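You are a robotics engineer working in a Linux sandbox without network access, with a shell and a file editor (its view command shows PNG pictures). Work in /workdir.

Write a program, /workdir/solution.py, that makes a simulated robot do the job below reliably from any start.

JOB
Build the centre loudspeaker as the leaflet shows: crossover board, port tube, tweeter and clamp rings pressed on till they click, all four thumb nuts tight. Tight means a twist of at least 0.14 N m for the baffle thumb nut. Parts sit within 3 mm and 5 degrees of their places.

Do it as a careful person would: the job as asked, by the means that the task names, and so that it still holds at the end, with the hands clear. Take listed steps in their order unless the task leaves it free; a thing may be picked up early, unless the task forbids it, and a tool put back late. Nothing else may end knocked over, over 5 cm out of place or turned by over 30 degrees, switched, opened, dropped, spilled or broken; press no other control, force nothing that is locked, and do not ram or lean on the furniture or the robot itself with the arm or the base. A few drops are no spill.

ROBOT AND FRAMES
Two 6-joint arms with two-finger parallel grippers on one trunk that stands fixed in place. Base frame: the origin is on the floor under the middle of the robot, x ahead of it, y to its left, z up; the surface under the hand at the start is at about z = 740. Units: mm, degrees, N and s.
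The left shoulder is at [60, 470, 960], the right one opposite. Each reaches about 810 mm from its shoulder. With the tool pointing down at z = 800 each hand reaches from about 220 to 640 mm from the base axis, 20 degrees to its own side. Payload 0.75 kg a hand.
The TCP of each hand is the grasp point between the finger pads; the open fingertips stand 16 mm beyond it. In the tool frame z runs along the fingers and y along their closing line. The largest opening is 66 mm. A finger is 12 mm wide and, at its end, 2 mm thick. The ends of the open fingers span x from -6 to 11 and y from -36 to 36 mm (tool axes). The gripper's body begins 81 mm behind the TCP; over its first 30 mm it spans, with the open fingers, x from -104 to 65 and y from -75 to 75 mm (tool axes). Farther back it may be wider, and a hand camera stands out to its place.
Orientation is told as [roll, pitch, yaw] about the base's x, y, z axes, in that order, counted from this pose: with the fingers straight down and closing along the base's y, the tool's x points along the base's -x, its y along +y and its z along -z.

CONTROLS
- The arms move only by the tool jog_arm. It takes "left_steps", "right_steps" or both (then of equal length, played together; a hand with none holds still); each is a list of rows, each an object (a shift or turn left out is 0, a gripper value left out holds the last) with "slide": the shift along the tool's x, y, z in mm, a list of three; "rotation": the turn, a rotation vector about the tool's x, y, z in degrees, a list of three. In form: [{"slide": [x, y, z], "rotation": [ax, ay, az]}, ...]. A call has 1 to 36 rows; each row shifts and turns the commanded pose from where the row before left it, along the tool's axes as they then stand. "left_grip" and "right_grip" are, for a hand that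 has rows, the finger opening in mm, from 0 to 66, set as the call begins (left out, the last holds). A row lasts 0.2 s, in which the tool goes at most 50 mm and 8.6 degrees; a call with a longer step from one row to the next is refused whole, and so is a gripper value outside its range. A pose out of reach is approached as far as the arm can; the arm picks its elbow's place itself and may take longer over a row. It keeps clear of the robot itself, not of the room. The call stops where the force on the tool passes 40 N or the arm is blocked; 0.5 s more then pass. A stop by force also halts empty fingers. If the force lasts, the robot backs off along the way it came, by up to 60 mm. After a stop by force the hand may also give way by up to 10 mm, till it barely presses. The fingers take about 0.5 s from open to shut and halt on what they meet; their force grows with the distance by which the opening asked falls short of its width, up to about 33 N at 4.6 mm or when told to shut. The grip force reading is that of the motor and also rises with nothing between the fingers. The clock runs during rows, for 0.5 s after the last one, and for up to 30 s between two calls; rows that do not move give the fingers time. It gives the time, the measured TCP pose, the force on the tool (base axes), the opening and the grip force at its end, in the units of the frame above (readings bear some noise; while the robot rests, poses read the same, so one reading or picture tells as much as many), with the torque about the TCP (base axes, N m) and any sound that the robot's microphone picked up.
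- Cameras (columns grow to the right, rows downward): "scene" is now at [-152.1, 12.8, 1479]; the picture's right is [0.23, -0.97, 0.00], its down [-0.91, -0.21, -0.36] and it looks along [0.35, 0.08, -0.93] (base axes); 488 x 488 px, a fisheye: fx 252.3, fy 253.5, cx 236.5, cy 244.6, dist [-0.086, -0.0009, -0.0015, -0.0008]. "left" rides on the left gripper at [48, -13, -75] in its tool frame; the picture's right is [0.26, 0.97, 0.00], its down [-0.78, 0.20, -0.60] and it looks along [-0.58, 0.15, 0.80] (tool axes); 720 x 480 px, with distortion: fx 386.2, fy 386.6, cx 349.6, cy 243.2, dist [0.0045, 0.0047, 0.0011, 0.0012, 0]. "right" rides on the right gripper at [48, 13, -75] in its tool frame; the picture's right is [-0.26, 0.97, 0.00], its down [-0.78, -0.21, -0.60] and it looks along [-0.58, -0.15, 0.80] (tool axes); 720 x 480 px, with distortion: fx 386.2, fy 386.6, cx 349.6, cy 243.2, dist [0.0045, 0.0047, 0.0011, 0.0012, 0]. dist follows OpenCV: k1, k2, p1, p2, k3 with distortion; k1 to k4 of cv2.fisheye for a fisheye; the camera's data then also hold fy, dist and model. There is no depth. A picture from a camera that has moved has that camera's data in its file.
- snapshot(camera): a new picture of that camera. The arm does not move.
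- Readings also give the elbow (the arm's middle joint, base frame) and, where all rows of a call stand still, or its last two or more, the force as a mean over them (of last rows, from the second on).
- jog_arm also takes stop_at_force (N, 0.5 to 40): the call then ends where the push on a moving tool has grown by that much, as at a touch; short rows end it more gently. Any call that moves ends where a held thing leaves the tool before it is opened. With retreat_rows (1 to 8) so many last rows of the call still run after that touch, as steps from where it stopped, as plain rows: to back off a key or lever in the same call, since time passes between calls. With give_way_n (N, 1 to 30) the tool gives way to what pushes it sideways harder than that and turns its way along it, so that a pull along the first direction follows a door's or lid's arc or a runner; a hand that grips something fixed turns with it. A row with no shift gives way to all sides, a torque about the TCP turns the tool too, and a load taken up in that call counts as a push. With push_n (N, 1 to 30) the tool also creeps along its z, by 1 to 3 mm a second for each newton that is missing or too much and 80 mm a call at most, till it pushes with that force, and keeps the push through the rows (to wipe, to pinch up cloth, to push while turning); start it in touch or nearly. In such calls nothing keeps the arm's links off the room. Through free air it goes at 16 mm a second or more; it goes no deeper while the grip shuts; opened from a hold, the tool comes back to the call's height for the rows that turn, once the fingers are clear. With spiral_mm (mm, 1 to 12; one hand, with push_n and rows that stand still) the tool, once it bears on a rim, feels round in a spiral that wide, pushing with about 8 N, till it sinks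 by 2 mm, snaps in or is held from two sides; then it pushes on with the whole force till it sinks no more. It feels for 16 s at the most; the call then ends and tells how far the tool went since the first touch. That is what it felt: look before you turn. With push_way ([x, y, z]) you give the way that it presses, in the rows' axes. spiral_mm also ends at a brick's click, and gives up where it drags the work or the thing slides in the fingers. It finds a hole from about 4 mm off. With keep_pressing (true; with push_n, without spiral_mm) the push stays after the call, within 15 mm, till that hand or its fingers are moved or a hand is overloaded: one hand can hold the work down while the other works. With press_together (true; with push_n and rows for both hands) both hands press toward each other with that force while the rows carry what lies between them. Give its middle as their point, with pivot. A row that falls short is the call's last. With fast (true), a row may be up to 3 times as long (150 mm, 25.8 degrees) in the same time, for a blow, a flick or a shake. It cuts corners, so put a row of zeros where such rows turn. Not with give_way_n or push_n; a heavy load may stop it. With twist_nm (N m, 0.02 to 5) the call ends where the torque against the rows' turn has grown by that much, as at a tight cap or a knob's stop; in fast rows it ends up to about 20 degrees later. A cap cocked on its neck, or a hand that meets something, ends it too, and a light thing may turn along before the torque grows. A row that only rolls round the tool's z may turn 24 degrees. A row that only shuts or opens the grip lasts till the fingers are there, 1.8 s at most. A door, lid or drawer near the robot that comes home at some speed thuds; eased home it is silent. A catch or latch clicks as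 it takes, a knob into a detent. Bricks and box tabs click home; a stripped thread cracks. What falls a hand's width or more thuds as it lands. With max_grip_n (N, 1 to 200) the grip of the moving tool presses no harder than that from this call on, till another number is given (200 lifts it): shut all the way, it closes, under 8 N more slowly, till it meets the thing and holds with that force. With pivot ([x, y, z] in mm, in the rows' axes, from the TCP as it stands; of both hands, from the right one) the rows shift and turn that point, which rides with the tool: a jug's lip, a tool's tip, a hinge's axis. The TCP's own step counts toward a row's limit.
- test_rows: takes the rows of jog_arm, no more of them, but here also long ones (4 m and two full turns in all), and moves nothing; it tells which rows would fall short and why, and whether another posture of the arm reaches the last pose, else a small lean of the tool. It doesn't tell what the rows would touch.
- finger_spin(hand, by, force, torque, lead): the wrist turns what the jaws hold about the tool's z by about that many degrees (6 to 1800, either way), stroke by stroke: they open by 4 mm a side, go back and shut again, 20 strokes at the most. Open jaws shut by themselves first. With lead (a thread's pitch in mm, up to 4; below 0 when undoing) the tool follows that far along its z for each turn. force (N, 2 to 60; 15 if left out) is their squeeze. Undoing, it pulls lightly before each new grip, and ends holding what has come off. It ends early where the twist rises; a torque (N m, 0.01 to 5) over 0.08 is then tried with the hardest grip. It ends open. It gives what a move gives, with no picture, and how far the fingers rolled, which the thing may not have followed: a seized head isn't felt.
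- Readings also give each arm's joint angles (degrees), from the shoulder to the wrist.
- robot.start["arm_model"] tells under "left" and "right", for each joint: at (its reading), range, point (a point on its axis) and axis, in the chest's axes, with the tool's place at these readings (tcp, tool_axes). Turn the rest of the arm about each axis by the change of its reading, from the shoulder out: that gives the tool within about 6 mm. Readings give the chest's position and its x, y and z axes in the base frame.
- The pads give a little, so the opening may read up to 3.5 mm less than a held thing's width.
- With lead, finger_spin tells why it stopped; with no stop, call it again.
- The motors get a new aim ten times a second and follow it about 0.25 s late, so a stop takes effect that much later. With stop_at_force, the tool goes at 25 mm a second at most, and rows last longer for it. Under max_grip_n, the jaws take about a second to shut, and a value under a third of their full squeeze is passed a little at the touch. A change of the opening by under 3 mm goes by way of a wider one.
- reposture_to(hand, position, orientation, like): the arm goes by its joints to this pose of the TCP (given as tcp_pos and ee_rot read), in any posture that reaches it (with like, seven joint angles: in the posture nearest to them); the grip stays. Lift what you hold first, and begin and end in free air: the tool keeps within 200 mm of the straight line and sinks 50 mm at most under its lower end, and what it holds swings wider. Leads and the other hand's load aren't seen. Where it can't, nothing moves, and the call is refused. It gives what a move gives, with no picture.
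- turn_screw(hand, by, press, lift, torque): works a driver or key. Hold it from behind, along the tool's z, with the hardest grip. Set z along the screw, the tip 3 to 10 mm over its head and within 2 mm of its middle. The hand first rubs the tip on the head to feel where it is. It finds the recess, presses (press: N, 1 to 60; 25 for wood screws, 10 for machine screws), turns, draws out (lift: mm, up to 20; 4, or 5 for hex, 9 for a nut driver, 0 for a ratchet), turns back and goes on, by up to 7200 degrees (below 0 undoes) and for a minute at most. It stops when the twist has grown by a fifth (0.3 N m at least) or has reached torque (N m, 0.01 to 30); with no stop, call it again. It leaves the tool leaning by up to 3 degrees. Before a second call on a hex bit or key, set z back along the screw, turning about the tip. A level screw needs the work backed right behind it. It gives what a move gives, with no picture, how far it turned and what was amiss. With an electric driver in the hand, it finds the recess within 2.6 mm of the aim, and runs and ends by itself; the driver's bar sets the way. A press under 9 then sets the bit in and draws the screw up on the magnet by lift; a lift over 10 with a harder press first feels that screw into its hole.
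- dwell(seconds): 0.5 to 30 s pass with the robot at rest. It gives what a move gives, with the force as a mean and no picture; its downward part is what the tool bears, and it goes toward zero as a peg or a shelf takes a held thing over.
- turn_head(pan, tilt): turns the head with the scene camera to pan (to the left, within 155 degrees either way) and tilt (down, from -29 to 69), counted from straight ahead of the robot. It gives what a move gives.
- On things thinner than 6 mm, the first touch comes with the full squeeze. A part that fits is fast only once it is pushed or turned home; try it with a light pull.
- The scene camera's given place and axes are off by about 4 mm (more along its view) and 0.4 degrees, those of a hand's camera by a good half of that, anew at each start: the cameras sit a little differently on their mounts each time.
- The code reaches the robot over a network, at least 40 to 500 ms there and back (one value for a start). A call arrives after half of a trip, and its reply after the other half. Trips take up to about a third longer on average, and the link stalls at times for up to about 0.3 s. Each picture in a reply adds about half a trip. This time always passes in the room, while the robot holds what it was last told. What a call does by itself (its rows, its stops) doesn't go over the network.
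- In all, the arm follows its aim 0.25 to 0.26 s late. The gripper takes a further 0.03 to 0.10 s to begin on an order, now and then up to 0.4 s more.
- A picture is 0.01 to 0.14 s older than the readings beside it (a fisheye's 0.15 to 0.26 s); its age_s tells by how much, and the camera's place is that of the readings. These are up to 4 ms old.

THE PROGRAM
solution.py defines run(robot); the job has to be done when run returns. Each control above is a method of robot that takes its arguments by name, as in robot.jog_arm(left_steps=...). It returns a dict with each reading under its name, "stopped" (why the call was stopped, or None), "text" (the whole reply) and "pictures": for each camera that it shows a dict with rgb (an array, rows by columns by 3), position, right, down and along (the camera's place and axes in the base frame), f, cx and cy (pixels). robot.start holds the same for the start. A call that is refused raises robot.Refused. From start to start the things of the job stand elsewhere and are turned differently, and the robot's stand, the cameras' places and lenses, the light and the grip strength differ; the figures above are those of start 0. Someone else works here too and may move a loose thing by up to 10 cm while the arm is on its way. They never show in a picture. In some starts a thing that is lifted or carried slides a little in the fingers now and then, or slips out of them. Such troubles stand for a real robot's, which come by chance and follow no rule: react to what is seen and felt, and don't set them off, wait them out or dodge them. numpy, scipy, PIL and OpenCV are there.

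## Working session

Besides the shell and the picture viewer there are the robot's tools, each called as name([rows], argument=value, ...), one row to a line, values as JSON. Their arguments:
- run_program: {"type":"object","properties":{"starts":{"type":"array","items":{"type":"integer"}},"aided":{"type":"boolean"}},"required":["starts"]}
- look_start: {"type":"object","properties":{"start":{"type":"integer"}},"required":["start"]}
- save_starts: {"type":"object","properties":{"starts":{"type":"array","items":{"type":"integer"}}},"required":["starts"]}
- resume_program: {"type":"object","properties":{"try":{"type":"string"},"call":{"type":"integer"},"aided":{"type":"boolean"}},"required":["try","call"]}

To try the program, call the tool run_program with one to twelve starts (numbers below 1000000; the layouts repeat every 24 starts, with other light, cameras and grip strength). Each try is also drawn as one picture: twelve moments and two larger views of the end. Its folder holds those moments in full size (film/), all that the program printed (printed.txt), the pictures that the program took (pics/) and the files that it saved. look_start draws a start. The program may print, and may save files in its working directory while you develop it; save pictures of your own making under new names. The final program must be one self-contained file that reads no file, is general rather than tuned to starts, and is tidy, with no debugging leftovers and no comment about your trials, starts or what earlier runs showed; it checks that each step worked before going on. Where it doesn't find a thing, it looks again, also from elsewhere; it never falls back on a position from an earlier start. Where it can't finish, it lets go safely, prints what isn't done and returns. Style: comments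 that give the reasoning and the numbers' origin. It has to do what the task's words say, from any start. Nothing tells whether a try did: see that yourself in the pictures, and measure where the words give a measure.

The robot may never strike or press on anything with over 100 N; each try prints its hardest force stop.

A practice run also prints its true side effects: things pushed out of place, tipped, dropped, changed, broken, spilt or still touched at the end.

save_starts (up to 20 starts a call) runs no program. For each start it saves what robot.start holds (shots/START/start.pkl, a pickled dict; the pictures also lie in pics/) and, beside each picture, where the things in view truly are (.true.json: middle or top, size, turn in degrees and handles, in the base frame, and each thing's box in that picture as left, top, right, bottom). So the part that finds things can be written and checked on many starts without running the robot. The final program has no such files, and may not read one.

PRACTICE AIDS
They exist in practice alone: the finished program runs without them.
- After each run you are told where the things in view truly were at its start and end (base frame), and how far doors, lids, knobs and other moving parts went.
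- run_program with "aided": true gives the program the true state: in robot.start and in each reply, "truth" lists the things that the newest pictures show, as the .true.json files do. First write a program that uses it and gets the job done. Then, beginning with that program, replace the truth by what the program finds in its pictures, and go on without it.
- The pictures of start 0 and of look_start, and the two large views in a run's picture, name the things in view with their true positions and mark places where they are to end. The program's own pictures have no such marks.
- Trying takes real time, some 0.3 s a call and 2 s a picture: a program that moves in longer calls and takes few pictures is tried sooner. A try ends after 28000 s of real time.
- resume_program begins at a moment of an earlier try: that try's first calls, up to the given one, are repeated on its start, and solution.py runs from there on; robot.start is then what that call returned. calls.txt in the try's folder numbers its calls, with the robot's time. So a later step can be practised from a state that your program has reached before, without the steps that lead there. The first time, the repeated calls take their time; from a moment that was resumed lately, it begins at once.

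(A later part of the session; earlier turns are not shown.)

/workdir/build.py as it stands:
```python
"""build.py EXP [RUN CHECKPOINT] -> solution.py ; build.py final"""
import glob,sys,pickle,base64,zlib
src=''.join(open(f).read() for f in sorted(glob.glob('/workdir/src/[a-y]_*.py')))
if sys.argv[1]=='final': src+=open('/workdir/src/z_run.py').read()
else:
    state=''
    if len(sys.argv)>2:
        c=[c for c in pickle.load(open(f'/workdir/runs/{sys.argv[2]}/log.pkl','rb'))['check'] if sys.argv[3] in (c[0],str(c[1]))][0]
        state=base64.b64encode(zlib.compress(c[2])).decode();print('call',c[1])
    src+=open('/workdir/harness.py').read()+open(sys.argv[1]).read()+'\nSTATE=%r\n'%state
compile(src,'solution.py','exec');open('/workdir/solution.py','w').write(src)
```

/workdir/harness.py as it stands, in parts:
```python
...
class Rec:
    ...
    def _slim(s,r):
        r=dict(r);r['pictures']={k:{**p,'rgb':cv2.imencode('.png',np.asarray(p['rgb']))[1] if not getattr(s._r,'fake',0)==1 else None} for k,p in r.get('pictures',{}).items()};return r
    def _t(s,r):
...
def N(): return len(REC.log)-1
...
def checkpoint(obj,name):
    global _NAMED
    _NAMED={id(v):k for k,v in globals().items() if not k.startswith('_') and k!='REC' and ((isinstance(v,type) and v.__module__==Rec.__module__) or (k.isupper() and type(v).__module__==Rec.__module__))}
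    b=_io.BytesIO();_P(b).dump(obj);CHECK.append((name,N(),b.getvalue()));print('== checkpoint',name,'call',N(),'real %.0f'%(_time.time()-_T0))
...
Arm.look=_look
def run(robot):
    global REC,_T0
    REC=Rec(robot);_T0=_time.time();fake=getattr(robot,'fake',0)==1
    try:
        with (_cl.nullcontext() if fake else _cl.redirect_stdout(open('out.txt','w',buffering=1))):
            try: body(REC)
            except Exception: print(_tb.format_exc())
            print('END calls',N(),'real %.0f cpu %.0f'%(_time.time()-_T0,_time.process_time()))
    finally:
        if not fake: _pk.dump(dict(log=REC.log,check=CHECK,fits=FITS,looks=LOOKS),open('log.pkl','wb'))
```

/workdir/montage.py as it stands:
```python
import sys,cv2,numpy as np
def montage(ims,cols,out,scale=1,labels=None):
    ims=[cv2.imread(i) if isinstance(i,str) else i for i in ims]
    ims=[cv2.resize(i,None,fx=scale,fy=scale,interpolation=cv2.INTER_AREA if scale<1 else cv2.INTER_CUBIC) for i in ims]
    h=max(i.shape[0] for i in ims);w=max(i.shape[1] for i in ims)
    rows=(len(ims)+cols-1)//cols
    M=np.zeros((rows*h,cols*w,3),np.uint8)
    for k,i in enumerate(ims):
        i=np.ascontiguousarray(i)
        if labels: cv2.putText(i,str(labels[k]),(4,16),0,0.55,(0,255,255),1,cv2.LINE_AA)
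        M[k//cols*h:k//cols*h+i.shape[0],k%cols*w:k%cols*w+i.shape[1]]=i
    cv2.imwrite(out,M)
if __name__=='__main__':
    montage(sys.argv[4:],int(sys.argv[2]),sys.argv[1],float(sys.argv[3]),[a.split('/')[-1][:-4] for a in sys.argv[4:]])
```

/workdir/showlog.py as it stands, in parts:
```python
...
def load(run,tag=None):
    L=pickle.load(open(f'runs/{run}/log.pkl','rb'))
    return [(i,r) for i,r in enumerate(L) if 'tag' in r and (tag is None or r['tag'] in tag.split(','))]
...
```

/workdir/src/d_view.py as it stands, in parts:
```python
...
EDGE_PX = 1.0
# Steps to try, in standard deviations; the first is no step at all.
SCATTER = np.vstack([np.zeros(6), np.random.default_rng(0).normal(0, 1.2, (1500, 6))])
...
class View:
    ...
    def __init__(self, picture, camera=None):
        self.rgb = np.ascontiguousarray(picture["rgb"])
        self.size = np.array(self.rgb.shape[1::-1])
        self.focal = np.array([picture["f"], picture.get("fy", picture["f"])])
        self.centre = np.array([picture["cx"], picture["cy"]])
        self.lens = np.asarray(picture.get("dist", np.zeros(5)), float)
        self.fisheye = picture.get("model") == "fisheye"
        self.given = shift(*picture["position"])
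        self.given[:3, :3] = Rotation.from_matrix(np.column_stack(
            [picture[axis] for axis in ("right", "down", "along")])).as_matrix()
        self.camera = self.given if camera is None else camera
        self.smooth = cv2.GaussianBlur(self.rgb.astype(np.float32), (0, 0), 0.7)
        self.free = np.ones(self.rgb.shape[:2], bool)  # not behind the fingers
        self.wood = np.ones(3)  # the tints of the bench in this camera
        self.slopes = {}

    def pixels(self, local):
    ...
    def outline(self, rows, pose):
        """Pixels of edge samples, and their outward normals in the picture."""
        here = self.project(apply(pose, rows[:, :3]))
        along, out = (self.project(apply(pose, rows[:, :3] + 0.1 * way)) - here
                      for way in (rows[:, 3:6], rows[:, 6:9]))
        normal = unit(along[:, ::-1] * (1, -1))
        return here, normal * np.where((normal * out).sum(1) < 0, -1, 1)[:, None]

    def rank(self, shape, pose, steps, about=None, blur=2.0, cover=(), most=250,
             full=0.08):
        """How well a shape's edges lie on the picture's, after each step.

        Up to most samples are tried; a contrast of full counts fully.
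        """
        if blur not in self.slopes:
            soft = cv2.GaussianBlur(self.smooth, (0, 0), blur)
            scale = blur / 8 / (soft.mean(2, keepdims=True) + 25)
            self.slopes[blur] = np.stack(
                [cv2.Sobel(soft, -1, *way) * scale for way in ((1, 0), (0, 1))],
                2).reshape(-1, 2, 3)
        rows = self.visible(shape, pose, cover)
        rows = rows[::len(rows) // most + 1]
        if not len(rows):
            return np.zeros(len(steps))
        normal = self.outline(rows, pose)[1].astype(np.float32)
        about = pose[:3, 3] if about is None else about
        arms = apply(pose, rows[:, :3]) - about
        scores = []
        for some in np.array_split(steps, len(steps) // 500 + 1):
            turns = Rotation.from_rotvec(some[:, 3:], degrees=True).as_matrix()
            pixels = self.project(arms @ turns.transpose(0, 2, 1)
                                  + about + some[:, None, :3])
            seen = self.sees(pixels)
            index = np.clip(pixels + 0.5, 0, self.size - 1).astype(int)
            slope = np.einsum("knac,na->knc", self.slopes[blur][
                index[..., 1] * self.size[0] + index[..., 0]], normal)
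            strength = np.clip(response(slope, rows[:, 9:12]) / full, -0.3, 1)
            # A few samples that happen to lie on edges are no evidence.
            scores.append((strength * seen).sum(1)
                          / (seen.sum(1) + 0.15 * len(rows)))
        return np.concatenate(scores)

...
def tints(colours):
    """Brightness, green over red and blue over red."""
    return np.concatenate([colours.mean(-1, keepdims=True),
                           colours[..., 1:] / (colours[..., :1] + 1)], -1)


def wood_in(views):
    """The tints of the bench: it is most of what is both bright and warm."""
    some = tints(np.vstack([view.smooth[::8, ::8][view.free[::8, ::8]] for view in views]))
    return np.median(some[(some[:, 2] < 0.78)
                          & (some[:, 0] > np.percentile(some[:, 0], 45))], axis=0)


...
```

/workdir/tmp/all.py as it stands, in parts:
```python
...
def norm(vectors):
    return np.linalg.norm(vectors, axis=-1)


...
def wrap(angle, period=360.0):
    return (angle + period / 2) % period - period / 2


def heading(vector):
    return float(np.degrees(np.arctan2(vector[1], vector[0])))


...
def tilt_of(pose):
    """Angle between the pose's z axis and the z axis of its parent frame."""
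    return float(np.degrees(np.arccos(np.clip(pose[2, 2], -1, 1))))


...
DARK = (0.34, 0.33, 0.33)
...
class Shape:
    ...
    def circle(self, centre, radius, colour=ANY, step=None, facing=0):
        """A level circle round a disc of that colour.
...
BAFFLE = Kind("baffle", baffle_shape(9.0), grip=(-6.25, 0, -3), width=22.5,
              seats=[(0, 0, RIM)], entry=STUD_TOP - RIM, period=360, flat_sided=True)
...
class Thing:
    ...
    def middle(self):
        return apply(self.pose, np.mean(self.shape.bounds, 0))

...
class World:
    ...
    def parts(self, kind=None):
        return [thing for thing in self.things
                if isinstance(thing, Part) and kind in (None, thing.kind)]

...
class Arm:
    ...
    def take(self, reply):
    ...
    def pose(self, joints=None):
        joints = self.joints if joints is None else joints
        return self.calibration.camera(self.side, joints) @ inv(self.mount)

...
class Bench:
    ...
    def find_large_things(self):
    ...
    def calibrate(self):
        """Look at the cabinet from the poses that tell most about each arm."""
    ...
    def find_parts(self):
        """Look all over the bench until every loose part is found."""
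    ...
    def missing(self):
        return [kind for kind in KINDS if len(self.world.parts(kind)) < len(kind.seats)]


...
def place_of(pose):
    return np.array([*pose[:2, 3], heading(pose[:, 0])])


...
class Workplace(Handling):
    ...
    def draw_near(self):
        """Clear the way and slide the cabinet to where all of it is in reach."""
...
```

View /workdir/start0/pics/000_scene.png

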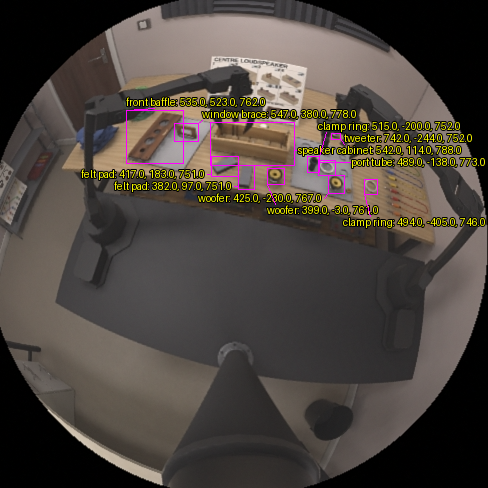

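```bash
cd /workdir; cat t25.py replay.py showlog.py; ls tmp pics | head -80; python3 -c "
import pickle
L=pickle.load(open('tmp/layouts.pkl','rb'))
for t in L[1]: print(t)
"
```

```text
from dev import *
LAY=pickle.load(open('tmp/layouts.pkl','rb'));NM={'board':BOARD,'brace':BRACE,'pad':PAD,'nut':NUT,'tweeter':TWEETER,'tube':TUBE,'woofer':WOOFER,'ring':RING,'front':BAFFLE}
class Rb: pass
def make(st,cls):
    r=Rb();r.start=pickle.load(open(f'shots/{st}/start.pkl','rb'));b=cls(r);T=LAY[st];g=lambda n:[t for t in T if n in t['name']];P=lambda t,a=0:flat_pose(*t['centre'][:2],740,t['yaw']+a);W=b.world
    pan=P(g('panel')[0],90) if g('panel') else P(g('front')[0])@shift(0,-75);dr=P(g('driver')[0],90) if g('driver') else shift(round((pan[0,3]-430)/50)*50+420,round((pan[1,3]-395)/50)*50-240,740)
    W.trays=[Thing('d',tray_shape(135,125,NESTS),dr),Thing('p',tray_shape(150,140),pan)];b.cabinet=Thing('cab',CABINET,truecab(T));W.edge=shift(round((dr[0,3]-420)/50)*50+230,0,740)
    W.things=W.trays+[b.cabinet,Thing('l',leaflet_shape(),shift(W.edge[0,3]+460,pan[1,3]-330,740))]+[Part(K,tpose(t)) for n,K in NM.items() for t in g(n) if 'foot_top_z' in t];b.world.edge
    for a in b.arms:a.sample.free=clear_of_fingers(a.sample,a.mount,66)
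    return b
if __name__=='__main__':
  for st in range(24):
    b=make(st,Workplace);t0=time.time();p=b.plan_slide();t1=time.time()
    try: arm,tool,n=b.wall_grasp(p);w=(arm.side,n,len(p),apply(inv(b.cabinet.pose)@tool,TIP)[:2].round(),round(180-tilt_of(tool)))
    except Trouble: w=None
    print(st,'e%d'%b.world.edge[0,3],p[0].round(),p[-1].round(),'strain %.1f'%b.strain(p[-1:])[0],distances(placed(p[-1:],STUDS)).min(0).max().round(),'way',b.in_the_way(p).any(0).sum(),*w or '-','%.1f'%(t1-t0),end=' ')
    b.cabinet.pose=pose_of(p[-1]);b.world.things=[t for t in b.world.things if not isinstance(t,Part) or t.kind in(BAFFLE,BRACE)]
    for K in (BOARD,BRACE,BAFFLE):
        part=(b.world.parts(K) or [Part(K,shift(0,0,0))])[0];L=grasps(b.arms,part,b.cabinet.pose@K.seats[0],ROOM_TO_LEAVE);pr=best_pair(grasps(b.arms,part,part.pose,ROOM_TO_TAKE) if K is not BOARD else L,L)
        print(pr and '%s%d/%.0f'%(pr[1].arm.side[0],round(180-tilt_of(pr[1].tool)),pr[1].cost),end=' ')
    print()
"""replay.py RUN [file]: run a program offline on the recorded replies"""
import sys,pickle,cv2,numpy as np
class Done(BaseException):pass
class Fake:
    fake=1
    class Refused(Exception):pass
    def __init__(s,run,stop=None):
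        s.log=pickle.load(open(f'/workdir/runs/{run}/log.pkl','rb'))['log'];s.i=0;s.start=s.fat(s.log[0][2]);s.stop=stop
    def fat(s,r): return {**r,'pictures':{k:{**p,'rgb':cv2.imdecode(p['rgb'],1)} for k,p in r['pictures'].items()}}
    def __getattr__(s,n):
        def call(**kw):
            s.i+=1
            if s.i>=len(s.log) or s.log[s.i][0]!=n or s.i==s.stop: raise Done(s.i,n)
            if 'refused' in s.log[s.i][2]: raise s.Refused(s.log[s.i][2]['refused'])
            return s.fat(s.log[s.i][2])
        return call
if __name__=='__main__':
    f=sys.argv[2] if len(sys.argv)>2 else f'/workdir/runs/{sys.argv[1]}/solution.py'
    exec(compile(open(f).read(),f,'exec'))
    try: run(Fake(sys.argv[1]))
    except Done as e: print('replay ended',e)
import sys,pickle
from montage import *
def load(run,tag=None):
    L=pickle.load(open(f'runs/{run}/log.pkl','rb'))
    return [(i,r) for i,r in enumerate(L) if 'tag' in r and (tag is None or r['tag'] in tag.split(','))]
def bgr(r): return list(r['pictures'].values())[0]['rgb'][:,:,::-1]
if __name__=='__main__':
    L=load(sys.argv[1],sys.argv[2])
    montage([bgr(r)[::-1,::-1] for i,r in L],int(sys.argv[3]),'tmp/m.png',float(sys.argv[4]),[i for i,r in L])
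pics:

tmp:
a.txt
all.py
b.txt
cal_0.pkl
cal_6.pkl
close.pkl
fine.npy
layouts.pkl
lin.pkl
m.png
m1.png
m2.png
p.png
play.npy
scenes.pkl
views0.pkl
views1.pkl
views10.pkl
views11.pkl
views2.pkl
views3.pkl
views4.pkl
views5.pkl
views6.pkl
views7.pkl
views8.pkl
views9.pkl
{'name': 'speaker cabinet', 'centre': [495.0, 66.0, 788.0], 'size': [302.0, 110.0, 96.0], 'yaw': -90.0, 'tilt': 0, 'foot_top_z': [740.0, 836.0], 'box': [239, 237, 320, 289]}
{'name': 'window brace', 'centre': [512.0, 330.0, 778.0], 'size': [8.0, 91.0, 64.0], 'yaw': 0.0, 'tilt': 0, 'foot_top_z': [746.0, 810.0], 'box': [203, 233, 226, 250]}
{'name': 'front baffle', 'centre': [480.0, 470.0, 762.0], 'size': [290.0, 110.0, 9.0], 'yaw': 0.0, 'tilt': 0, 'foot_top_z': [758.0, 767.0], 'box': [154, 217, 208, 272]}
{'name': 'felt pad', 'centre': [370.0, 330.0, 757.0], 'size': [40.0, 88.0, 22.0], 'yaw': 0.0, 'tilt': 0, 'foot_top_z': [746.0, 768.0], 'box': [188, 263, 214, 281]}
{'name': 'felt pad', 'centre': [356.0, 185.0, 751.0], 'size': [40.0, 88.0, 22.0], 'yaw': -104.0, 'tilt': 0, 'foot_top_z': [740.0, 762.0], 'box': [225, 274, 248, 299]}
{'name': 'woofer', 'centre': [644.0, -233.0, 761.0], 'size': [54.0, 54.0, 42.0], 'yaw': 171.0, 'tilt': 0, 'foot_top_z': [740.0, 782.0]}
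{'name': 'woofer', 'centre': [621.0, -63.0, 761.0], 'size': [54.0, 54.0, 42.0], 'yaw': -156.0, 'tilt': 0, 'foot_top_z': [740.0, 782.0], 'box': [308, 242, 321, 253]}
{'name': 'crossover board', 'centre': [579.0, 365.0, 757.0], 'size': [62.0, 52.0, 22.0], 'yaw': 88.0, 'tilt': 0, 'foot_top_z': [746.0, 768.0], 'box': [206, 229, 222, 237]}
{'name': 'tweeter', 'centre': [312.0, -309.0, 752.0], 'size': [40.0, 40.0, 25.0], 'yaw': -138.0, 'tilt': 0, 'foot_top_z': [740.0, 765.0], 'box': [357, 320, 369, 333]}
{'name': 'port tube', 'centre': [432.0, -287.0, 773.0], 'size': [34.0, 34.0, 54.0], 'yaw': 177.0, 'tilt': 0, 'foot_top_z': [746.0, 800.0], 'box': [356, 288, 369, 302]}
{'name': 'clamp ring', 'centre': [331.0, 76.0, 746.0], 'size': [60.0, 60.0, 12.0], 'yaw': -162.0, 'tilt': 0, 'foot_top_z': [740.0, 752.0], 'box': [255, 293, 272, 308]}
{'name': 'clamp ring', 'centre': [579.0, -445.0, 746.0], 'size': [60.0, 60.0, 12.0], 'yaw': 172.0, 'tilt': 0, 'foot_top_z': [740.0, 752.0], 'box': [383, 272, 395, 286]}
{'name': 'baffle thumb nut', 'centre': [377.0, -57.0, 747.0], 'size': [20.0, 20.0, 14.0], 'yaw': -56.0, 'tilt': 0, 'foot_top_z': [740.0, 754.0]}
{'name': 'baffle thumb nut', 'centre': [641.0, -168.0, 747.0], 'size': [20.0, 20.0, 14.0], 'yaw': 97.0, 'tilt': 0, 'foot_top_z': [740.0, 754.0]}
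{'name': 'baffle thumb nut', 'centre': [530.0, -193.0, 753.0], 'size': [20.0, 20.0, 14.0], 'yaw': -97.0, 'tilt': 0, 'foot_top_z': [746.0, 760.0]}
{'name': 'speaker driver tray', 'centre': [470.0, -240.0, 746.0], 'size': [250.0, 270.0, 13.0], 'yaw': -90.0, 'tilt': 0, 'foot_top_z': [740.0, 753.0], 'box': [313, 256, 381, 333]}
{'name': 'orange plug', 'centre': [350.0, -571.0, 746.0], 'size': [13.0, 13.0, 82.0], 'yaw': -175.0, 'tilt': 90, 'foot_top_z': [740.0, 753.0]}
{'name': 'speaker panel tray', 'centre': [480.0, 395.0, 749.0], 'size': [280.0, 300.0, 18.0], 'yaw': -90.0, 'tilt': 0, 'foot_top_z': [740.0, 758.0]}
{'name': 'baffle thumb nut', 'centre': [587.0, 53.0, 747.0], 'size': [20.0, 20.0, 14.0], 'yaw': 124.0, 'tilt': 0, 'foot_top_z': [740.0, 754.0]}
{'name': 'orange plug', 'centre': [390.0, -571.0, 746.0], 'size': [13.0, 13.0, 82.0], 'yaw': -80.0, 'tilt': 90, 'foot_top_z': [740.0, 753.0]}
{'name': 'red plug', 'centre': [464.0, -571.0, 746.0], 'size': [13.0, 13.0, 82.0], 'yaw': -144.0, 'tilt': 90, 'foot_top_z': [740.0, 753.0]}
{'name': 'yellow plug', 'centre': [498.0, -571.0, 746.0], 'size': [13.0, 13.0, 82.0], 'yaw': -175.0, 'tilt': 90, 'foot_top_z': [740.0, 753.0]}
{'name': 'speaker leaflet', 'centre': [794.0, 75.0, 873.0], 'size': [420.0, 193.0, 265.0], 'yaw': -97.0, 'tilt': 0, 'foot_top_z': [740.0, 1005.0]}
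```

```bash
cd /workdir; cat >> harness.py <<'EOF'
TRUE={}
def _t(s,r):
    if r.get('truth'):
        s.truth=r['truth']
        for t in r['truth']:
            if 'centre' in t:
                L=TRUE.setdefault(t['name'],[]);L[:]=[o for o in L if norm(np.subtract(o['centre'],t['centre']))>8]+[t]
Rec._t=_t
def report(b):
    for p in b.world.parts():
        T=[t for n,L in TRUE.items() if p.name in n and (p.kind is not BAFFLE or 'front' in n) for t in L]
        t=min(T,key=lambda t:norm(t['centre']-p.middle),default=None)
        print('  %-16s'%p.name,p.middle.round(),'tilt %.0f'%tilt_of(p.pose),t and ('err',(p.middle-t['centre']).round(1),t['tilt'],p.kind.period and round(wrap(heading(p.pose[:,0])-t['yaw'],p.kind.period),1)))
EOF
cat > exp3.py <<'EOF'
def body(robot):
    b=Workplace(robot)
    b.find_large_things();print('large',N(),[(t.name,place_of(t.pose).round()) for t in b.world.things],b.world.edge[0,3])
    b.calibrate();checkpoint(b,'cal')
    b.find_parts();print('missing',[k.name for k in b.missing()]);report(b);b.views=[];checkpoint(b,'found')
    b.draw_near();print(place_of(b.cabinet.pose));report(b);checkpoint(b,'near')
EOF
sed -i "s/b.calibrate();checkpoint(b,'cal')/b.calibrate();print('cal',N())/" exp3.py; python3 build.py exp3.py
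```

```text
(no output)
```

run_program(starts=[0,1,2,8], aided=true)

```text
start 0: the program ran to its end; ended at 442 s after 186 calls; force stops 0; side effects: sp felt on the floor; picture: runs/011_start0/film.png
truly, at the start (base frame, mm): speaker cabinet middle [542.0, 114.0, 788.0], turned -90.0 degrees; window brace middle [547.0, 380.0, 778.0], turned -8.0 degrees; front baffle middle [535.0, 523.0, 762.0], turned -8.0 degrees; felt pad middle [417.0, 183.0, 751.0], turned 44.0 degrees; felt pad middle [382.0, 97.0, 751.0], turned -88.0 degrees; woofer middle [425.0, -230.0, 767.0], turned 107.0 degrees; woofer middle [399.0, -3.0, 761.0], turned -15.0 degrees; crossover board middle [661.0, 81.0, 751.0], turned 106.0 degrees; tweeter middle [742.0, -244.0, 752.0], turned 84.0 degrees; port tube middle [489.0, -138.0, 773.0], turned 170.0 degrees; clamp ring middle [494.0, -405.0, 746.0], turned 12.0 degrees; clamp ring middle [515.0, -200.0, 752.0], turned -90.0 degrees; baffle thumb nut middle [372.0, -370.0, 747.0], turned 165.0 degrees; baffle thumb nut middle [427.0, -294.0, 753.0], turned -58.0 degrees; baffle thumb nut middle [698.0, -331.0, 747.0], turned 52.0 degrees; baffle thumb nut middle [547.0, -146.0, 753.0], turned -5.0 degrees
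truly, at the end (base frame, mm): speaker cabinet middle [405.0, 100.0, 788.0], turned -96.0 degrees; window brace middle [548.0, 380.0, 778.0], turned -8.0 degrees; front baffle middle [536.0, 523.0, 762.0], turned -8.0 degrees; felt pad middle [339.0, 193.0, 751.0], turned -6.0 degrees; felt pad middle [276.0, 172.0, 11.0], turned -157.0 degrees; woofer middle [425.0, -230.0, 767.0], turned 107.0 degrees; woofer middle [426.0, 386.0, 767.0], turned 132.0 degrees; crossover board middle [661.0, 81.0, 751.0], turned 106.0 degrees; port tube middle [489.0, -138.0, 773.0], turned 170.0 degrees; clamp ring middle [494.0, -405.0, 746.0], turned 12.0 degrees; clamp ring middle [515.0, -200.0, 752.0], turned -90.0 degrees; baffle thumb nut middle [547.0, -146.0, 753.0], turned -5.0 degrees; speaker driver tray middle [520.0, -190.0, 746.0], turned -90.0 degrees; speaker panel tray middle [525.0, 448.0, 749.0], turned -98.0 degrees; blue gig t-shirt middle [492.0, 849.0, 793.0], its own corners (two of the hem, then the upper outer ends) [[582.0, 819.0, 742.0], [537.0, 837.0, 741.0], [568.0, 909.0, 755.0], [570.0, 887.0, 742.0]], the middle of its top edge [450.0, 848.0, 838.0], 10% lying open

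start 1: the program did not end by itself; ended at 322 s after 132 calls; force stops 0; side effects: none; picture: runs/011_start1/film.png
truly, at the start (base frame, mm): speaker cabinet middle [495.0, 66.0, 788.0], turned -90.0 degrees; window brace middle [512.0, 330.0, 778.0], turned 0.0 degrees; front baffle middle [480.0, 470.0, 762.0], turned 0.0 degrees; felt pad middle [370.0, 330.0, 757.0], turned 0.0 degrees; felt pad middle [356.0, 185.0, 751.0], turned -104.0 degrees; woofer middle [644.0, -233.0, 761.0], turned 171.0 degrees; woofer middle [621.0, -63.0, 761.0], turned -156.0 degrees; crossover board middle [579.0, 365.0, 757.0], turned 88.0 degrees; tweeter middle [312.0, -309.0, 752.0], turned -138.0 degrees; port tube middle [432.0, -287.0, 773.0], turned 177.0 degrees; clamp ring middle [331.0, 76.0, 746.0], turned -162.0 degrees; clamp ring middle [579.0, -445.0, 746.0], turned 172.0 degrees; baffle thumb nut middle [377.0, -57.0, 747.0], turned -56.0 degrees; baffle thumb nut middle [641.0, -168.0, 747.0], turned 97.0 degrees; baffle thumb nut middle [530.0, -193.0, 753.0], turned -97.0 degrees; speaker driver tray middle [470.0, -240.0, 746.0], turned -90.0 degrees
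truly, at the end (base frame, mm): speaker cabinet middle [495.0, 66.0, 788.0], turned -90.0 degrees; window brace middle [512.0, 330.0, 778.0], turned 0.0 degrees; front baffle middle [480.0, 470.0, 762.0], turned 0.0 degrees; felt pad middle [370.0, 330.0, 757.0], turned 0.0 degrees; felt pad middle [356.0, 185.0, 751.0], turned -104.0 degrees; woofer middle [644.0, -233.0, 761.0], turned 171.0 degrees; woofer middle [621.0, -63.0, 761.0], turned -156.0 degrees; crossover board middle [579.0, 365.0, 757.0], turned 88.0 degrees; tweeter middle [312.0, -309.0, 752.0], turned -138.0 degrees; port tube middle [432.0, -287.0, 773.0], turned 177.0 degrees; clamp ring middle [331.0, 76.0, 746.0], turned -162.0 degrees; clamp ring middle [579.0, -445.0, 746.0], turned 172.0 degrees; baffle thumb nut middle [377.0, -57.0, 747.0], turned -56.0 degrees; baffle thumb nut middle [587.0, 53.0, 747.0], turned 124.0 degrees; baffle thumb nut middle [641.0, -168.0, 747.0], turned 97.0 degrees; speaker driver tray middle [470.0, -240.0, 746.0], turned -90.0 degrees

start 2: the program did not end by itself; ended at 224 s after 86 calls; force stops 0; side effects: none; picture: runs/011_start2/film.png
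truly, at the start (base frame, mm): speaker cabinet middle [493.0, -56.0, 788.0], turned -167.0 degrees; window brace middle [520.0, 282.0, 778.0], turned -3.0 degrees; front baffle middle [496.0, 423.0, 762.0], turned -3.0 degrees; felt pad middle [375.0, 104.0, 751.0], turned 69.0 degrees; felt pad middle [424.0, 304.0, 757.0], turned 134.0 degrees; woofer middle [703.0, -340.0, 761.0], turned -170.0 degrees; woofer middle [682.0, -237.0, 761.0], turned 177.0 degrees; crossover board middle [610.0, 98.0, 751.0], turned 146.0 degrees; tweeter middle [442.0, -314.0, 758.0], turned -108.0 degrees; port tube middle [313.0, -190.0, 767.0], turned -163.0 degrees; clamp ring middle [489.0, 127.0, 746.0], turned -153.0 degrees; clamp ring middle [602.0, -490.0, 746.0], turned -42.0 degrees; baffle thumb nut middle [486.0, -258.0, 753.0], turned -96.0 degrees; baffle thumb nut middle [447.0, -461.0, 747.0], turned 126.0 degrees; baffle thumb nut middle [319.0, -301.0, 747.0], turned 72.0 degrees; baffle thumb nut middle [316.0, -346.0, 747.0], turned 99.0 degrees
truly, at the end (base frame, mm): speaker cabinet middle [493.0, -56.0, 788.0], turned -167.0 degrees; window brace middle [520.0, 282.0, 778.0], turned -3.0 degrees; front baffle middle [496.0, 423.0, 762.0], turned -3.0 degrees; felt pad middle [375.0, 104.0, 751.0], turned 69.0 degrees; felt pad middle [424.0, 304.0, 757.0], turned 134.0 degrees; woofer middle [703.0, -340.0, 761.0], turned -170.0 degrees; woofer middle [682.0, -237.0, 761.0], turned 177.0 degrees; crossover board middle [610.0, 98.0, 751.0], turned 146.0 degrees; tweeter middle [442.0, -314.0, 758.0], turned -108.0 degrees; port tube middle [313.0, -190.0, 767.0], turned -163.0 degrees; clamp ring middle [489.0, 127.0, 746.0], turned -153.0 degrees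; clamp ring middle [602.0, -490.0, 746.0], turned -42.0 degrees; baffle thumb nut middle [486.0, -258.0, 753.0], turned -96.0 degrees; baffle thumb nut middle [319.0, -301.0, 747.0], turned 72.0 degrees; baffle thumb nut middle [316.0, -346.0, 747.0], turned 99.0 degrees; speaker driver tray middle [470.0, -290.0, 746.0], turned -90.0 degrees

start 8: the program ran to its end; ended at 601 s after 248 calls; force stops 0; side effects: none; picture: runs/011_start8/film.png
truly, at the start (base frame, mm): speaker cabinet middle [450.0, 70.0, 788.0], turned -90.0 degrees; window brace middle [462.0, 330.0, 778.0], turned 0.0 degrees; front baffle middle [430.0, 470.0, 762.0], turned 0.0 degrees; felt pad middle [320.0, 330.0, 757.0], turned 0.0 degrees; felt pad middle [607.0, 148.0, 751.0], turned 126.0 degrees; woofer middle [342.0, 105.0, 761.0], turned -114.0 degrees; woofer middle [612.0, -223.0, 761.0], turned -48.0 degrees; crossover board middle [536.0, 370.0, 757.0], turned -95.0 degrees; tweeter middle [336.0, -262.0, 758.0], turned -176.0 degrees; port tube middle [410.0, -208.0, 773.0], turned -171.0 degrees; clamp ring middle [605.0, -136.0, 746.0], turned 86.0 degrees; clamp ring middle [396.0, -398.0, 746.0], turned -92.0 degrees; baffle thumb nut middle [472.0, -95.0, 750.0], turned -170.0 degrees; baffle thumb nut middle [528.0, -85.0, 747.0], turned 18.0 degrees; baffle thumb nut middle [520.0, -197.0, 753.0], turned -129.0 degrees; speaker driver tray middle [420.0, -240.0, 746.0], turned -90.0 degrees
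truly, at the end (base frame, mm): speaker cabinet middle [288.0, 55.0, 788.0], turned -90.0 degrees; window brace middle [462.0, 330.0, 778.0], turned 0.0 degrees; front baffle middle [430.0, 470.0, 762.0], turned 0.0 degrees; felt pad middle [320.0, 330.0, 757.0], turned 0.0 degrees; felt pad middle [607.0, 148.0, 751.0], turned 126.0 degrees; woofer middle [402.0, 300.0, 767.0], turned -113.0 degrees; woofer middle [612.0, -223.0, 761.0], turned -48.0 degrees; crossover board middle [536.0, 370.0, 757.0], turned -95.0 degrees; tweeter middle [336.0, -262.0, 758.0], turned -176.0 degrees; port tube middle [410.0, -208.0, 773.0], turned -171.0 degrees; clamp ring middle [605.0, -136.0, 746.0], turned 86.0 degrees; clamp ring middle [396.0, -398.0, 746.0], turned -92.0 degrees; baffle thumb nut middle [325.0, -162.0, 753.0], turned -38.0 degrees; baffle thumb nut middle [528.0, -85.0, 747.0], turned 18.0 degrees; speaker driver tray middle [420.0, -240.0, 746.0], turned -90.0 degrees; speaker panel tray middle [430.0, 395.0, 749.0], turned -90.0 degrees
```

```bash
cd /workdir; for s in 0 1 2 8; do echo "--- $s"; ls runs/011_start$s; cat runs/011_start$s/printed.txt | tail -5; cat runs/011_start$s/out.txt | cut -c1-200; done
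```

```text
--- 0
calls.txt
film
film.png
log.pkl
out.txt
pics
printed.txt
solution.py
large 5 [('cabinet', array([546., 117., -90.])), ('driver tray', array([ 520., -183.,    0.])), ('panel tray', array([521., 457.,  -7.])), ('leaflet', array([738., 148.,   3.])), ('baffle', array([534
cal 37
missing []
  baffle           [525. 525. 763.] tilt 0 ('err', array([-10.2,   2.2,   1.5]), 0, 0.0)
  crossover board  [658.  82. 751.] tilt 0 ('err', array([-2.9,  1.5,  0. ]), 0, -0.3)
  window brace     [543. 380. 778.] tilt 0 ('err', array([-3.7,  0.1,  0.1]), 0, 0.0)
  felt pad         [414. 184. 751.] tilt 0 ('err', array([-3.5,  0.7, -0.3]), 0, -0.3)
  felt pad         [378.  98. 751.] tilt 0 ('err', array([-4. ,  1.3,  0.1]), 0, -0.4)
  tweeter          [ 741. -243.  753.] tilt 0 ('err', array([-1.3,  0.9,  0.9]), 0, 0)
  port tube        [ 486. -137.  773.] tilt 0 ('err', array([-3.1,  0.8,  0.4]), 0, 0)
  woofer           [ 422. -230.  767.] tilt 0 ('err', array([-3.1,  0.2, -0.2]), 0, 0)
  woofer           [396.  -2. 761.] tilt 0 ('err', array([-3.1,  0.7, -0.3]), 0, 0)
  clamp ring       [ 512. -199.  752.] tilt 0 ('err', array([-3.2,  0.5,  0.2]), 0, 0)
  clamp ring       [ 492. -404.  746.] tilt 0 ('err', array([-2.4,  0.5,  0.2]), 0, 0)
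  thumb nut        [ 369. -370.  746.] tilt 0 ('err', array([-2.6,  0.2, -0.8]), 0, 0)
  thumb nut        [ 695. -330.  747.] tilt 0 ('err', array([-2.5,  1. , -0.5]), 0, 0)
  thumb nut        [ 544. -146.  753.] tilt 0 ('err', array([-2.9,  0.3, -0.2]), 0, 0)
  thumb nut        [ 379. -457.  747.] tilt 0 ('err', array([-3.4, -0.5, -0.3]), 0, 0)
== checkpoint found call 139 real 1039
[400.69  94.06 -95.69]
  baffle           [525. 525. 763.] tilt 0 ('err', array([-11.2,   2.2,   1.5]), 0, 0.0)
  crossover board  [658.  82. 751.] tilt 0 ('err', array([-2.9,  1.5,  0. ]), 0, -0.3)
  window brace     [543. 380. 778.] tilt 0 ('err', array([-4.7,  0.1,  0.1]), 0, 0.0)
  felt pad         [414. 184. 751.] tilt 0 ('err', array([ 3.5, -0.3, -0.3]), 0, 2.7)
  felt pad         [378.  98. 751.] tilt 0 ('err', array([4. , 0.3, 0.1]), 0, 2.6)
  tweeter          [ 741. -243.  753.] tilt 0 ('err', array([-1.3,  0.9,  0.9]), 0, 0)
  port tube        [ 486. -137.  773.] tilt 0 ('err', array([-3.1,  0.8,  0.4]), 0, 0)
  woofer           [ 422. -230.  767.] tilt 0 ('err', array([-3.1,  0.2, -0.2]), 0, 0)
  woofer           [422. 387. 768.] tilt 0 ('err', array([-4.4,  1.5,  0.6]), 0, 0)
  clamp ring       [ 512. -199.  752.] tilt 0 ('err', array([-3.2,  0.5,  0.2]), 0, 0)
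  clamp ring       [ 492. -404.  746.] tilt 0 ('err', array([-2.4,  0.5,  0.2]), 0, 0)
  thumb nut        [ 369. -370.  746.] tilt 0 ('err', array([-2.6,  0.2, -0.8]), 0, 0)
  thumb nut        [ 695. -330.  747.] tilt 0 ('err', array([-2.5,  1. , -0.5]), 0, 0)
  thumb nut        [ 544. -146.  753.] tilt 0 ('err', array([-2.9,  0.3, -0.2]), 0, 0)
  thumb nut        [ 379. -457.  747.] tilt 0 ('err', array([-3.4, -0.5, -0.3]), 0, 0)
== checkpoint near call 186 real 1177
END calls 186 real 1177 cpu 255
--- 1
calls.txt
film
film.png
out.txt
pics
printed.txt
solution.py
large 5 [('cabinet', array([490.,  66., -90.])), ('driver tray', array([ 464., -231.,    0.])), ('panel tray', array([475., 400.,  -0.])), ('leaflet', array([701.,  93.,  -7.])), ('baffle', array([474
cal 38
--- 2
calls.txt
film
film.png
out.txt
pics
printed.txt
solution.py
large 5 [('cabinet', array([495., -52.,  14.])), ('driver tray', array([ 475., -285.,    0.])), ('panel tray', array([493., 352.,  -3.])), ('leaflet', array([739.,  81., -10.])), ('baffle', array([497
cal 38
--- 8
calls.txt
film
film.png
log.pkl
out.txt
pics
printed.txt
solution.py
large 5 [('cabinet', array([453.,  69., -90.])), ('driver tray', array([ 418., -236.,   -0.])), ('panel tray', array([428., 402.,   0.])), ('leaflet', array([694.,  56.,  -1.])), ('baffle', array([430
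cal 38
missing ['thumb nut']
  baffle           [427. 471. 763.] tilt 0 ('err', array([-3.1,  1.5,  1.5]), 0, -0.0)
  crossover board  [540. 372. 757.] tilt 0 ('err', array([4.4, 2.2, 0.5]), 0, -0.3)
  window brace     [465. 331. 778.] tilt 0 ('err', array([3.4, 1.2, 0.3]), 0, -0.0)
  felt pad         [612. 149. 751.] tilt 0 ('err', array([5. , 1.1, 0.1]), 0, 0.5)
  felt pad         [323. 331. 757.] tilt 0 ('err', array([3.5, 1.4, 0.3]), 0, 0.2)
  port tube        [ 414. -207.  773.] tilt 0 ('err', array([4.4, 0.7, 0.3]), 0, 0)
  woofer           [ 617. -222.  763.] tilt 0 ('err', array([5.2, 1.4, 1.5]), 0, 0)
  woofer           [346. 107. 761.] tilt 0 ('err', array([ 3.5,  1.9, -0.2]), 0, 0)
  clamp ring       [ 609. -134.  746.] tilt 0 ('err', array([4.3, 1.9, 0. ]), 0, 0)
  clamp ring       [ 400. -397.  746.] tilt 0 ('err', array([4.1, 1.2, 0.3]), 0, 0)
  thumb nut        [ 524. -196.  753.] tilt 0 ('err', array([ 4.3,  1.1, -0.1]), 0, 0)
  thumb nut        [311.  38. 747.] tilt 0 ('err', array([ 4.3,  0.4, -0.3]), 0, 0)
  tweeter          [ 340. -261.  758.] tilt 0 ('err', array([4.4, 1.1, 0.3]), 0, 0)
== checkpoint found call 179 real 1186
[291.87  50.01 -89.86]
  baffle           [427. 471. 763.] tilt 0 ('err', array([-3.1,  1.5,  1.5]), 0, -0.0)
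  crossover board  [540. 372. 757.] tilt 0 ('err', array([4.4, 2.2, 0.5]), 0, -0.3)
  window brace     [465. 331. 778.] tilt 0 ('err', array([3.4, 1.2, 0.3]), 0, -0.0)
  felt pad         [612. 149. 751.] tilt 0 ('err', array([5. , 1.1, 0.1]), 0, 0.5)
  felt pad         [323. 331. 757.] tilt 0 ('err', array([3.5, 1.4, 0.3]), 0, 0.2)
  port tube        [ 414. -207.  773.] tilt 0 ('err', array([4.4, 0.7, 0.3]), 0, 0)
  woofer           [ 617. -222.  763.] tilt 0 ('err', array([5.2, 1.4, 1.5]), 0, 0)
  woofer           [405. 302. 767.] tilt 0 ('err', array([3.3, 1.8, 0.4]), 0, 0)
  clamp ring       [ 609. -134.  746.] tilt 0 ('err', array([4.3, 1.9, 0. ]), 0, 0)
  clamp ring       [ 400. -397.  746.] tilt 0 ('err', array([4.1, 1.2, 0.3]), 0, 0)
  thumb nut        [ 524. -196.  753.] tilt 0 ('err', array([ 4.3,  1.1, -0.1]), 0, 0)
  thumb nut        [ 330. -160.  752.] tilt 0 ('err', array([ 4.6,  1.6, -0.7]), 0, 0)
  tweeter          [ 340. -261.  758.] tilt 0 ('err', array([4.4, 1.1, 0.3]), 0, 0)
== checkpoint near call 248 real 1328
END calls 248 real 1328 cpu 303
```

```bash
cd /workdir; free -m; cat /sys/fs/cgroup/memory.events /sys/fs/cgroup/memory.peak 2>/dev/null; dmesg 2>/dev/null | tail -3; ls runs/011_start0/pics | head -8; ls runs/011_start0/pics | wc -l; du -sh runs; df -h . | tail -1; sed -n '36,60p' runs/011_start0/calls.txt | cut -c1-100; python3 - <<'EOF'
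import pickle,cv2,numpy as np
L=pickle.load(open('runs/011_start0/log.pkl','rb'))
print([(i,n,list(r.get('pictures',{}))) for i,(n,k,r) in enumerate(L['log'][:10])])
import glob
f=sorted(glob.glob('runs/011_start0/pics/*.png'));print(f[:6])
ims=[cv2.imdecode(p['rgb'],1) for n,k,r in L['log'][1:] for p in r['pictures'].values()]
print(len(ims),len(f),[np.abs(cv2.imread(f[-1])[:,:,::-1].astype(int)-ims[-1]).max()])
print([len(c[2]) for c in L['check']])
EOF
```

```text
               total        used        free      shared  buff/cache   available
Mem:            3984         332        3612          13         260        3652
Swap:              0           0           0
000_left.json
000_left.png
000_right.json
000_right.png
000_scene.json
000_scene.png
006_scene.json
006_scene.png
164
2.0G	runs
/dev/vda        252G  3.9G   78G   5% /
36 101.5 s jog_arm
37 101.8 s snapshot
38 108.0 s jog_arm
39 108.3 s snapshot
40 110.2 s jog_arm
41 110.6 s snapshot
42 114.0 s jog_arm
43 114.3 s snapshot
44 117.1 s jog_arm
45 117.4 s snapshot
46 121.2 s jog_arm
47 121.5 s snapshot
48 124.0 s jog_arm
49 124.3 s snapshot
50 127.3 s jog_arm
51 127.7 s snapshot
52 131.5 s jog_arm
53 133.7 s jog_arm
54 134.0 s snapshot
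55 137.0 s jog_arm
56 137.3 s snapshot
57 141.3 s jog_arm
58 141.6 s snapshot
59 143.5 s jog_arm
60 143.8 s snapshot
[(0, 'start', ['scene', 'right', 'left']), (1, 'jog_arm', []), (2, 'jog_arm', []), (3, 'turn_head', []), (4, 'dwell', []), (5, 'snapshot', ['scene']), (6, 'jog_arm', []), (7, 'snapshot', ['left']), (8, 'jog_arm', []), (9, 'snapshot', ['left'])]
['runs/011_start0/pics/000_left.png', 'runs/011_start0/pics/000_right.png', 'runs/011_start0/pics/000_scene.png', 'runs/011_start0/pics/006_scene.png', 'runs/011_start0/pics/009_left.png', 'runs/011_start0/pics/012_left.png']
79 82 [np.int64(0)]
[11441411, 11448354]
```

View /workdir/runs/011_start0/film.png

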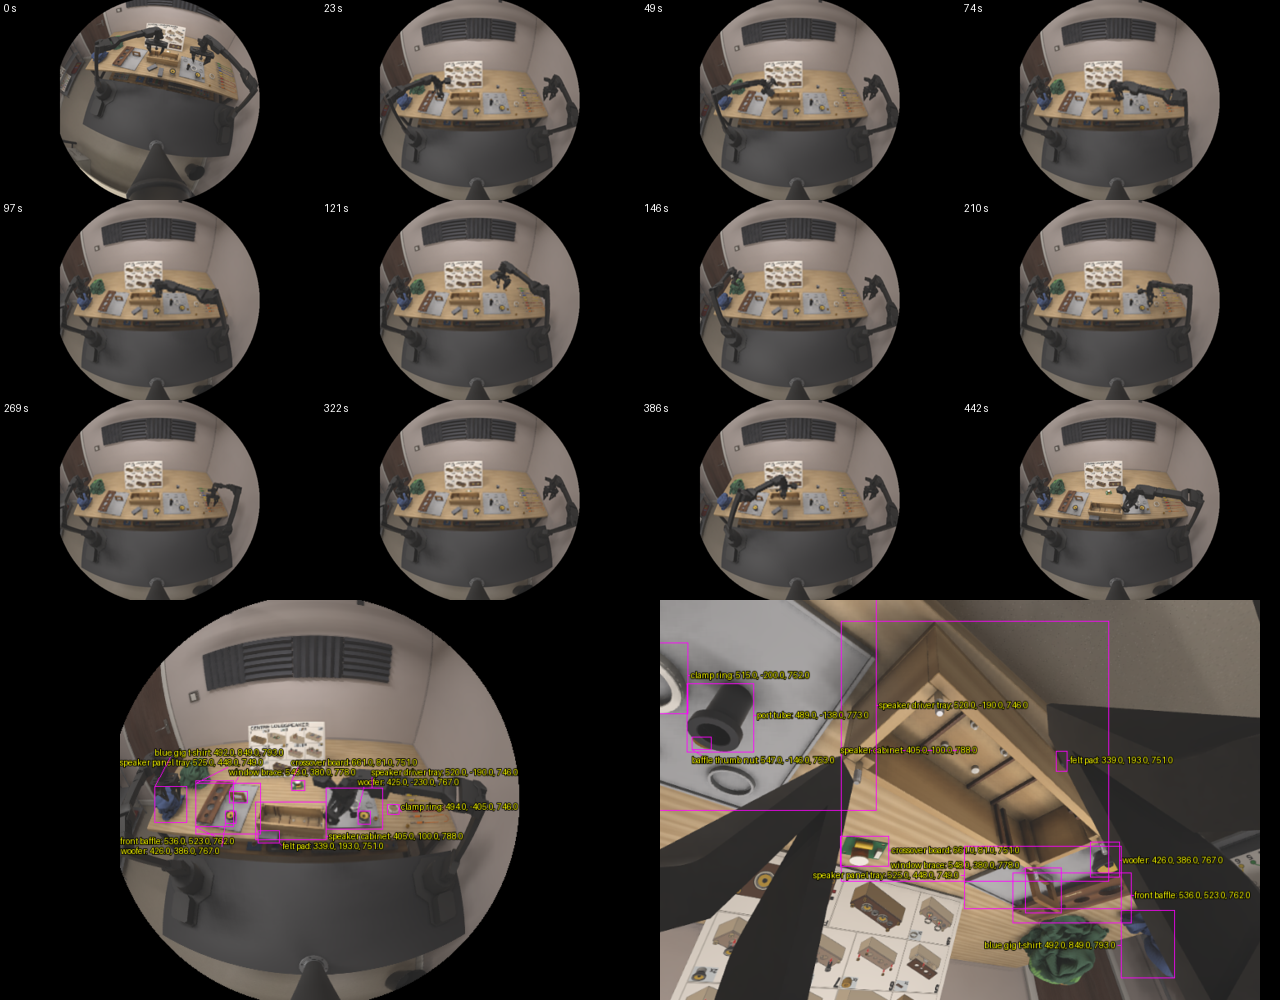

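```bash
cd /workdir; python3 - <<'EOF'
import re
p='src/d_view.py';s=open(p).read()
s=s.replace('''        self.rgb = np.ascontiguousarray(picture["rgb"])
        self.size = np.array(self.rgb.shape[1::-1])
''','''        self.rgb = cv2.GaussianBlur(np.ascontiguousarray(picture["rgb"]), (0, 0), 0.7)
        self.size = np.array(self.rgb.shape[1::-1])
''')
s=s.replace('''        self.smooth = cv2.GaussianBlur(self.rgb.astype(np.float32), (0, 0), 0.7)
''','').replace('''        self.slopes = {}
''','')
s=s.replace('''        if blur not in self.slopes:
            soft = cv2.GaussianBlur(self.smooth, (0, 0), blur)
            scale = blur / 8 / (soft.mean(2, keepdims=True) + 25)
            self.slopes[blur] = np.stack(
                [cv2.Sobel(soft, -1, *way) * scale for way in ((1, 0), (0, 1))],
                2).reshape(-1, 2, 3)
''','')
s=s.replace('''            slope = np.einsum("knac,na->knc", self.slopes[blur][
                index[..., 1] * self.size[0] + index[..., 0]], normal)
''','''            slope = self.slopes(blur).take(index[..., 1] * self.size[0] + index[..., 0], 0)
            slope = slope[..., :3] * normal[:, :1] + slope[..., 3:] * normal[:, 1:]
''')
s=s.replace('''        normal = self.outline(rows, pose)[1].astype(np.float32)
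''','''        normal = self.outline(rows, pose)[1].astype(np.float32) * SLOPE_UNIT
''')
s=s.replace('''    def rank(self, shape''','''    @functools.lru_cache(maxsize=30)
    def slopes(self, blur):
        """The contrast of each colour along the rows and along the columns."""
        soft = cv2.GaussianBlur(self.rgb.astype(np.float32), (0, 0), blur)
        both = cv2.merge([cv2.Sobel(soft, -1, *way) for way in ((1, 0), (0, 1))])
        both *= blur / 8 / SLOPE_UNIT / (soft @ np.float32(DARK) + 25)[..., None]
        return np.clip(both.round(), -127, 127).astype(np.int8).reshape(-1, 6)

    def rank(self, shape''')
s=s.replace('''# Steps to try''','''SLOPE_UNIT = 0.002  # contrasts are kept as bytes, in this unit
# Steps to try''')
s=s.replace('self.smooth','self.rgb').replace('view.smooth','view.rgb')
s=s.replace("colours[..., 1:] / (colours[..., :1] + 1)]","colours[..., 1:] / (colours[..., :1] + 1.0)]")
open(p,'w').write(s)
p='harness.py';s=open(p).read()
s=s.replace("""'rgb':cv2.imencode('.png',np.asarray(p['rgb']))[1] if not getattr(s._r,'fake',0)==1 else None""","'rgb':None")
s=s.replace("print('END calls',N(),","import resource;print('END calls',N(),'MB',resource.getrusage(0).ru_maxrss//1024,")
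s=s.replace("def run(robot):\n    global REC,_T0\n","def run(robot):\n    global REC,_T0\n    cv2.setNumThreads(1)\n")
open(p,'w').write(s)
p='replay.py';s=open(p).read()
s=s.replace("s.log=pickle.load(open(f'/workdir/runs/{run}/log.pkl','rb'))['log'];","s.log=loadrun(run)['log'];")
s=s.replace("cv2.imdecode(p['rgb'],1)","cv2.imread(p['file'])[:,:,::-1].copy()")
s=s.replace("class Done","""import glob
def loadrun(run):
    L=pickle.load(open(f'/workdir/runs/{run}/log.pkl','rb'));F=sorted(glob.glob(f'/workdir/runs/{run}/pics/*.png'),key=lambda f:int(f.split('/')[-1].split('_')[0]))
    P=[p for n,k,r in L['log'][1:] for p in r.get('pictures',{}).values()]
    for p,f in zip(P,F[len(F)-len(P):]): p['file']=f
    for k,p in L['log'][0][2]['pictures'].items(): p['file']=[f for f in F[:len(F)-len(P)] if k in f][-1]
    return L
class Done""",1)
open(p,'w').write(s)
EOF
cat > show.py <<'EOF'
"""show.py RUN cols scale n... (a-b ranges; suffix c: crop round fit, r: raw)"""
import sys,cv2,numpy as np,os
from replay import loadrun
from montage import montage
L=loadrun(sys.argv[1]);ims=[];lab=[]
for a in sys.argv[4:]:
    mode=a.lstrip('0123456789-');r=[int(x) for x in a[:len(a)-len(mode)].split('-')]
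    for n in range(r[0],min(r[-1]+1,len(L['log']))):
        for p in L['log'][n][2].get('pictures',{}).values():
            im=cv2.imread(p['file']);F=[f for f in L['fits'] if f[0]==n];A=np.array([[1.,0,0],[0,1,0]]);size=im.shape[1::-1]
            if 'c' in mode: A=np.array([[2.,0,-360],[0,2,-60]]);size=(680,640)
            im=cv2.warpAffine(im,A,size,flags=cv2.INTER_CUBIC)
            if 'g' in mode: im=(255*(im/255)**.55).astype(np.uint8)
            for k,f in enumerate(F*('r' not in mode)):
                for q in f[1].astype(float)@A[:,:2]+A[:,2]: cv2.circle(im,tuple((q*16).astype(int).tolist()),16,[(255,255,0),(255,0,255),(0,255,0),(0,0,255)][k%4],-1,cv2.LINE_AA,4)
            ims.append(im);lab.append('%d '%n+' '.join('%.2f'%f[2] for f in F[:5]))
if os.path.exists('tmp/m.png'): os.remove('tmp/m.png')
montage(ims,int(sys.argv[2]),'tmp/m.png',float(sys.argv[3]),lab);print(len(ims))
EOF
python3 show.py 011_start0 9 0.24 38-139r
```

```text
49
```

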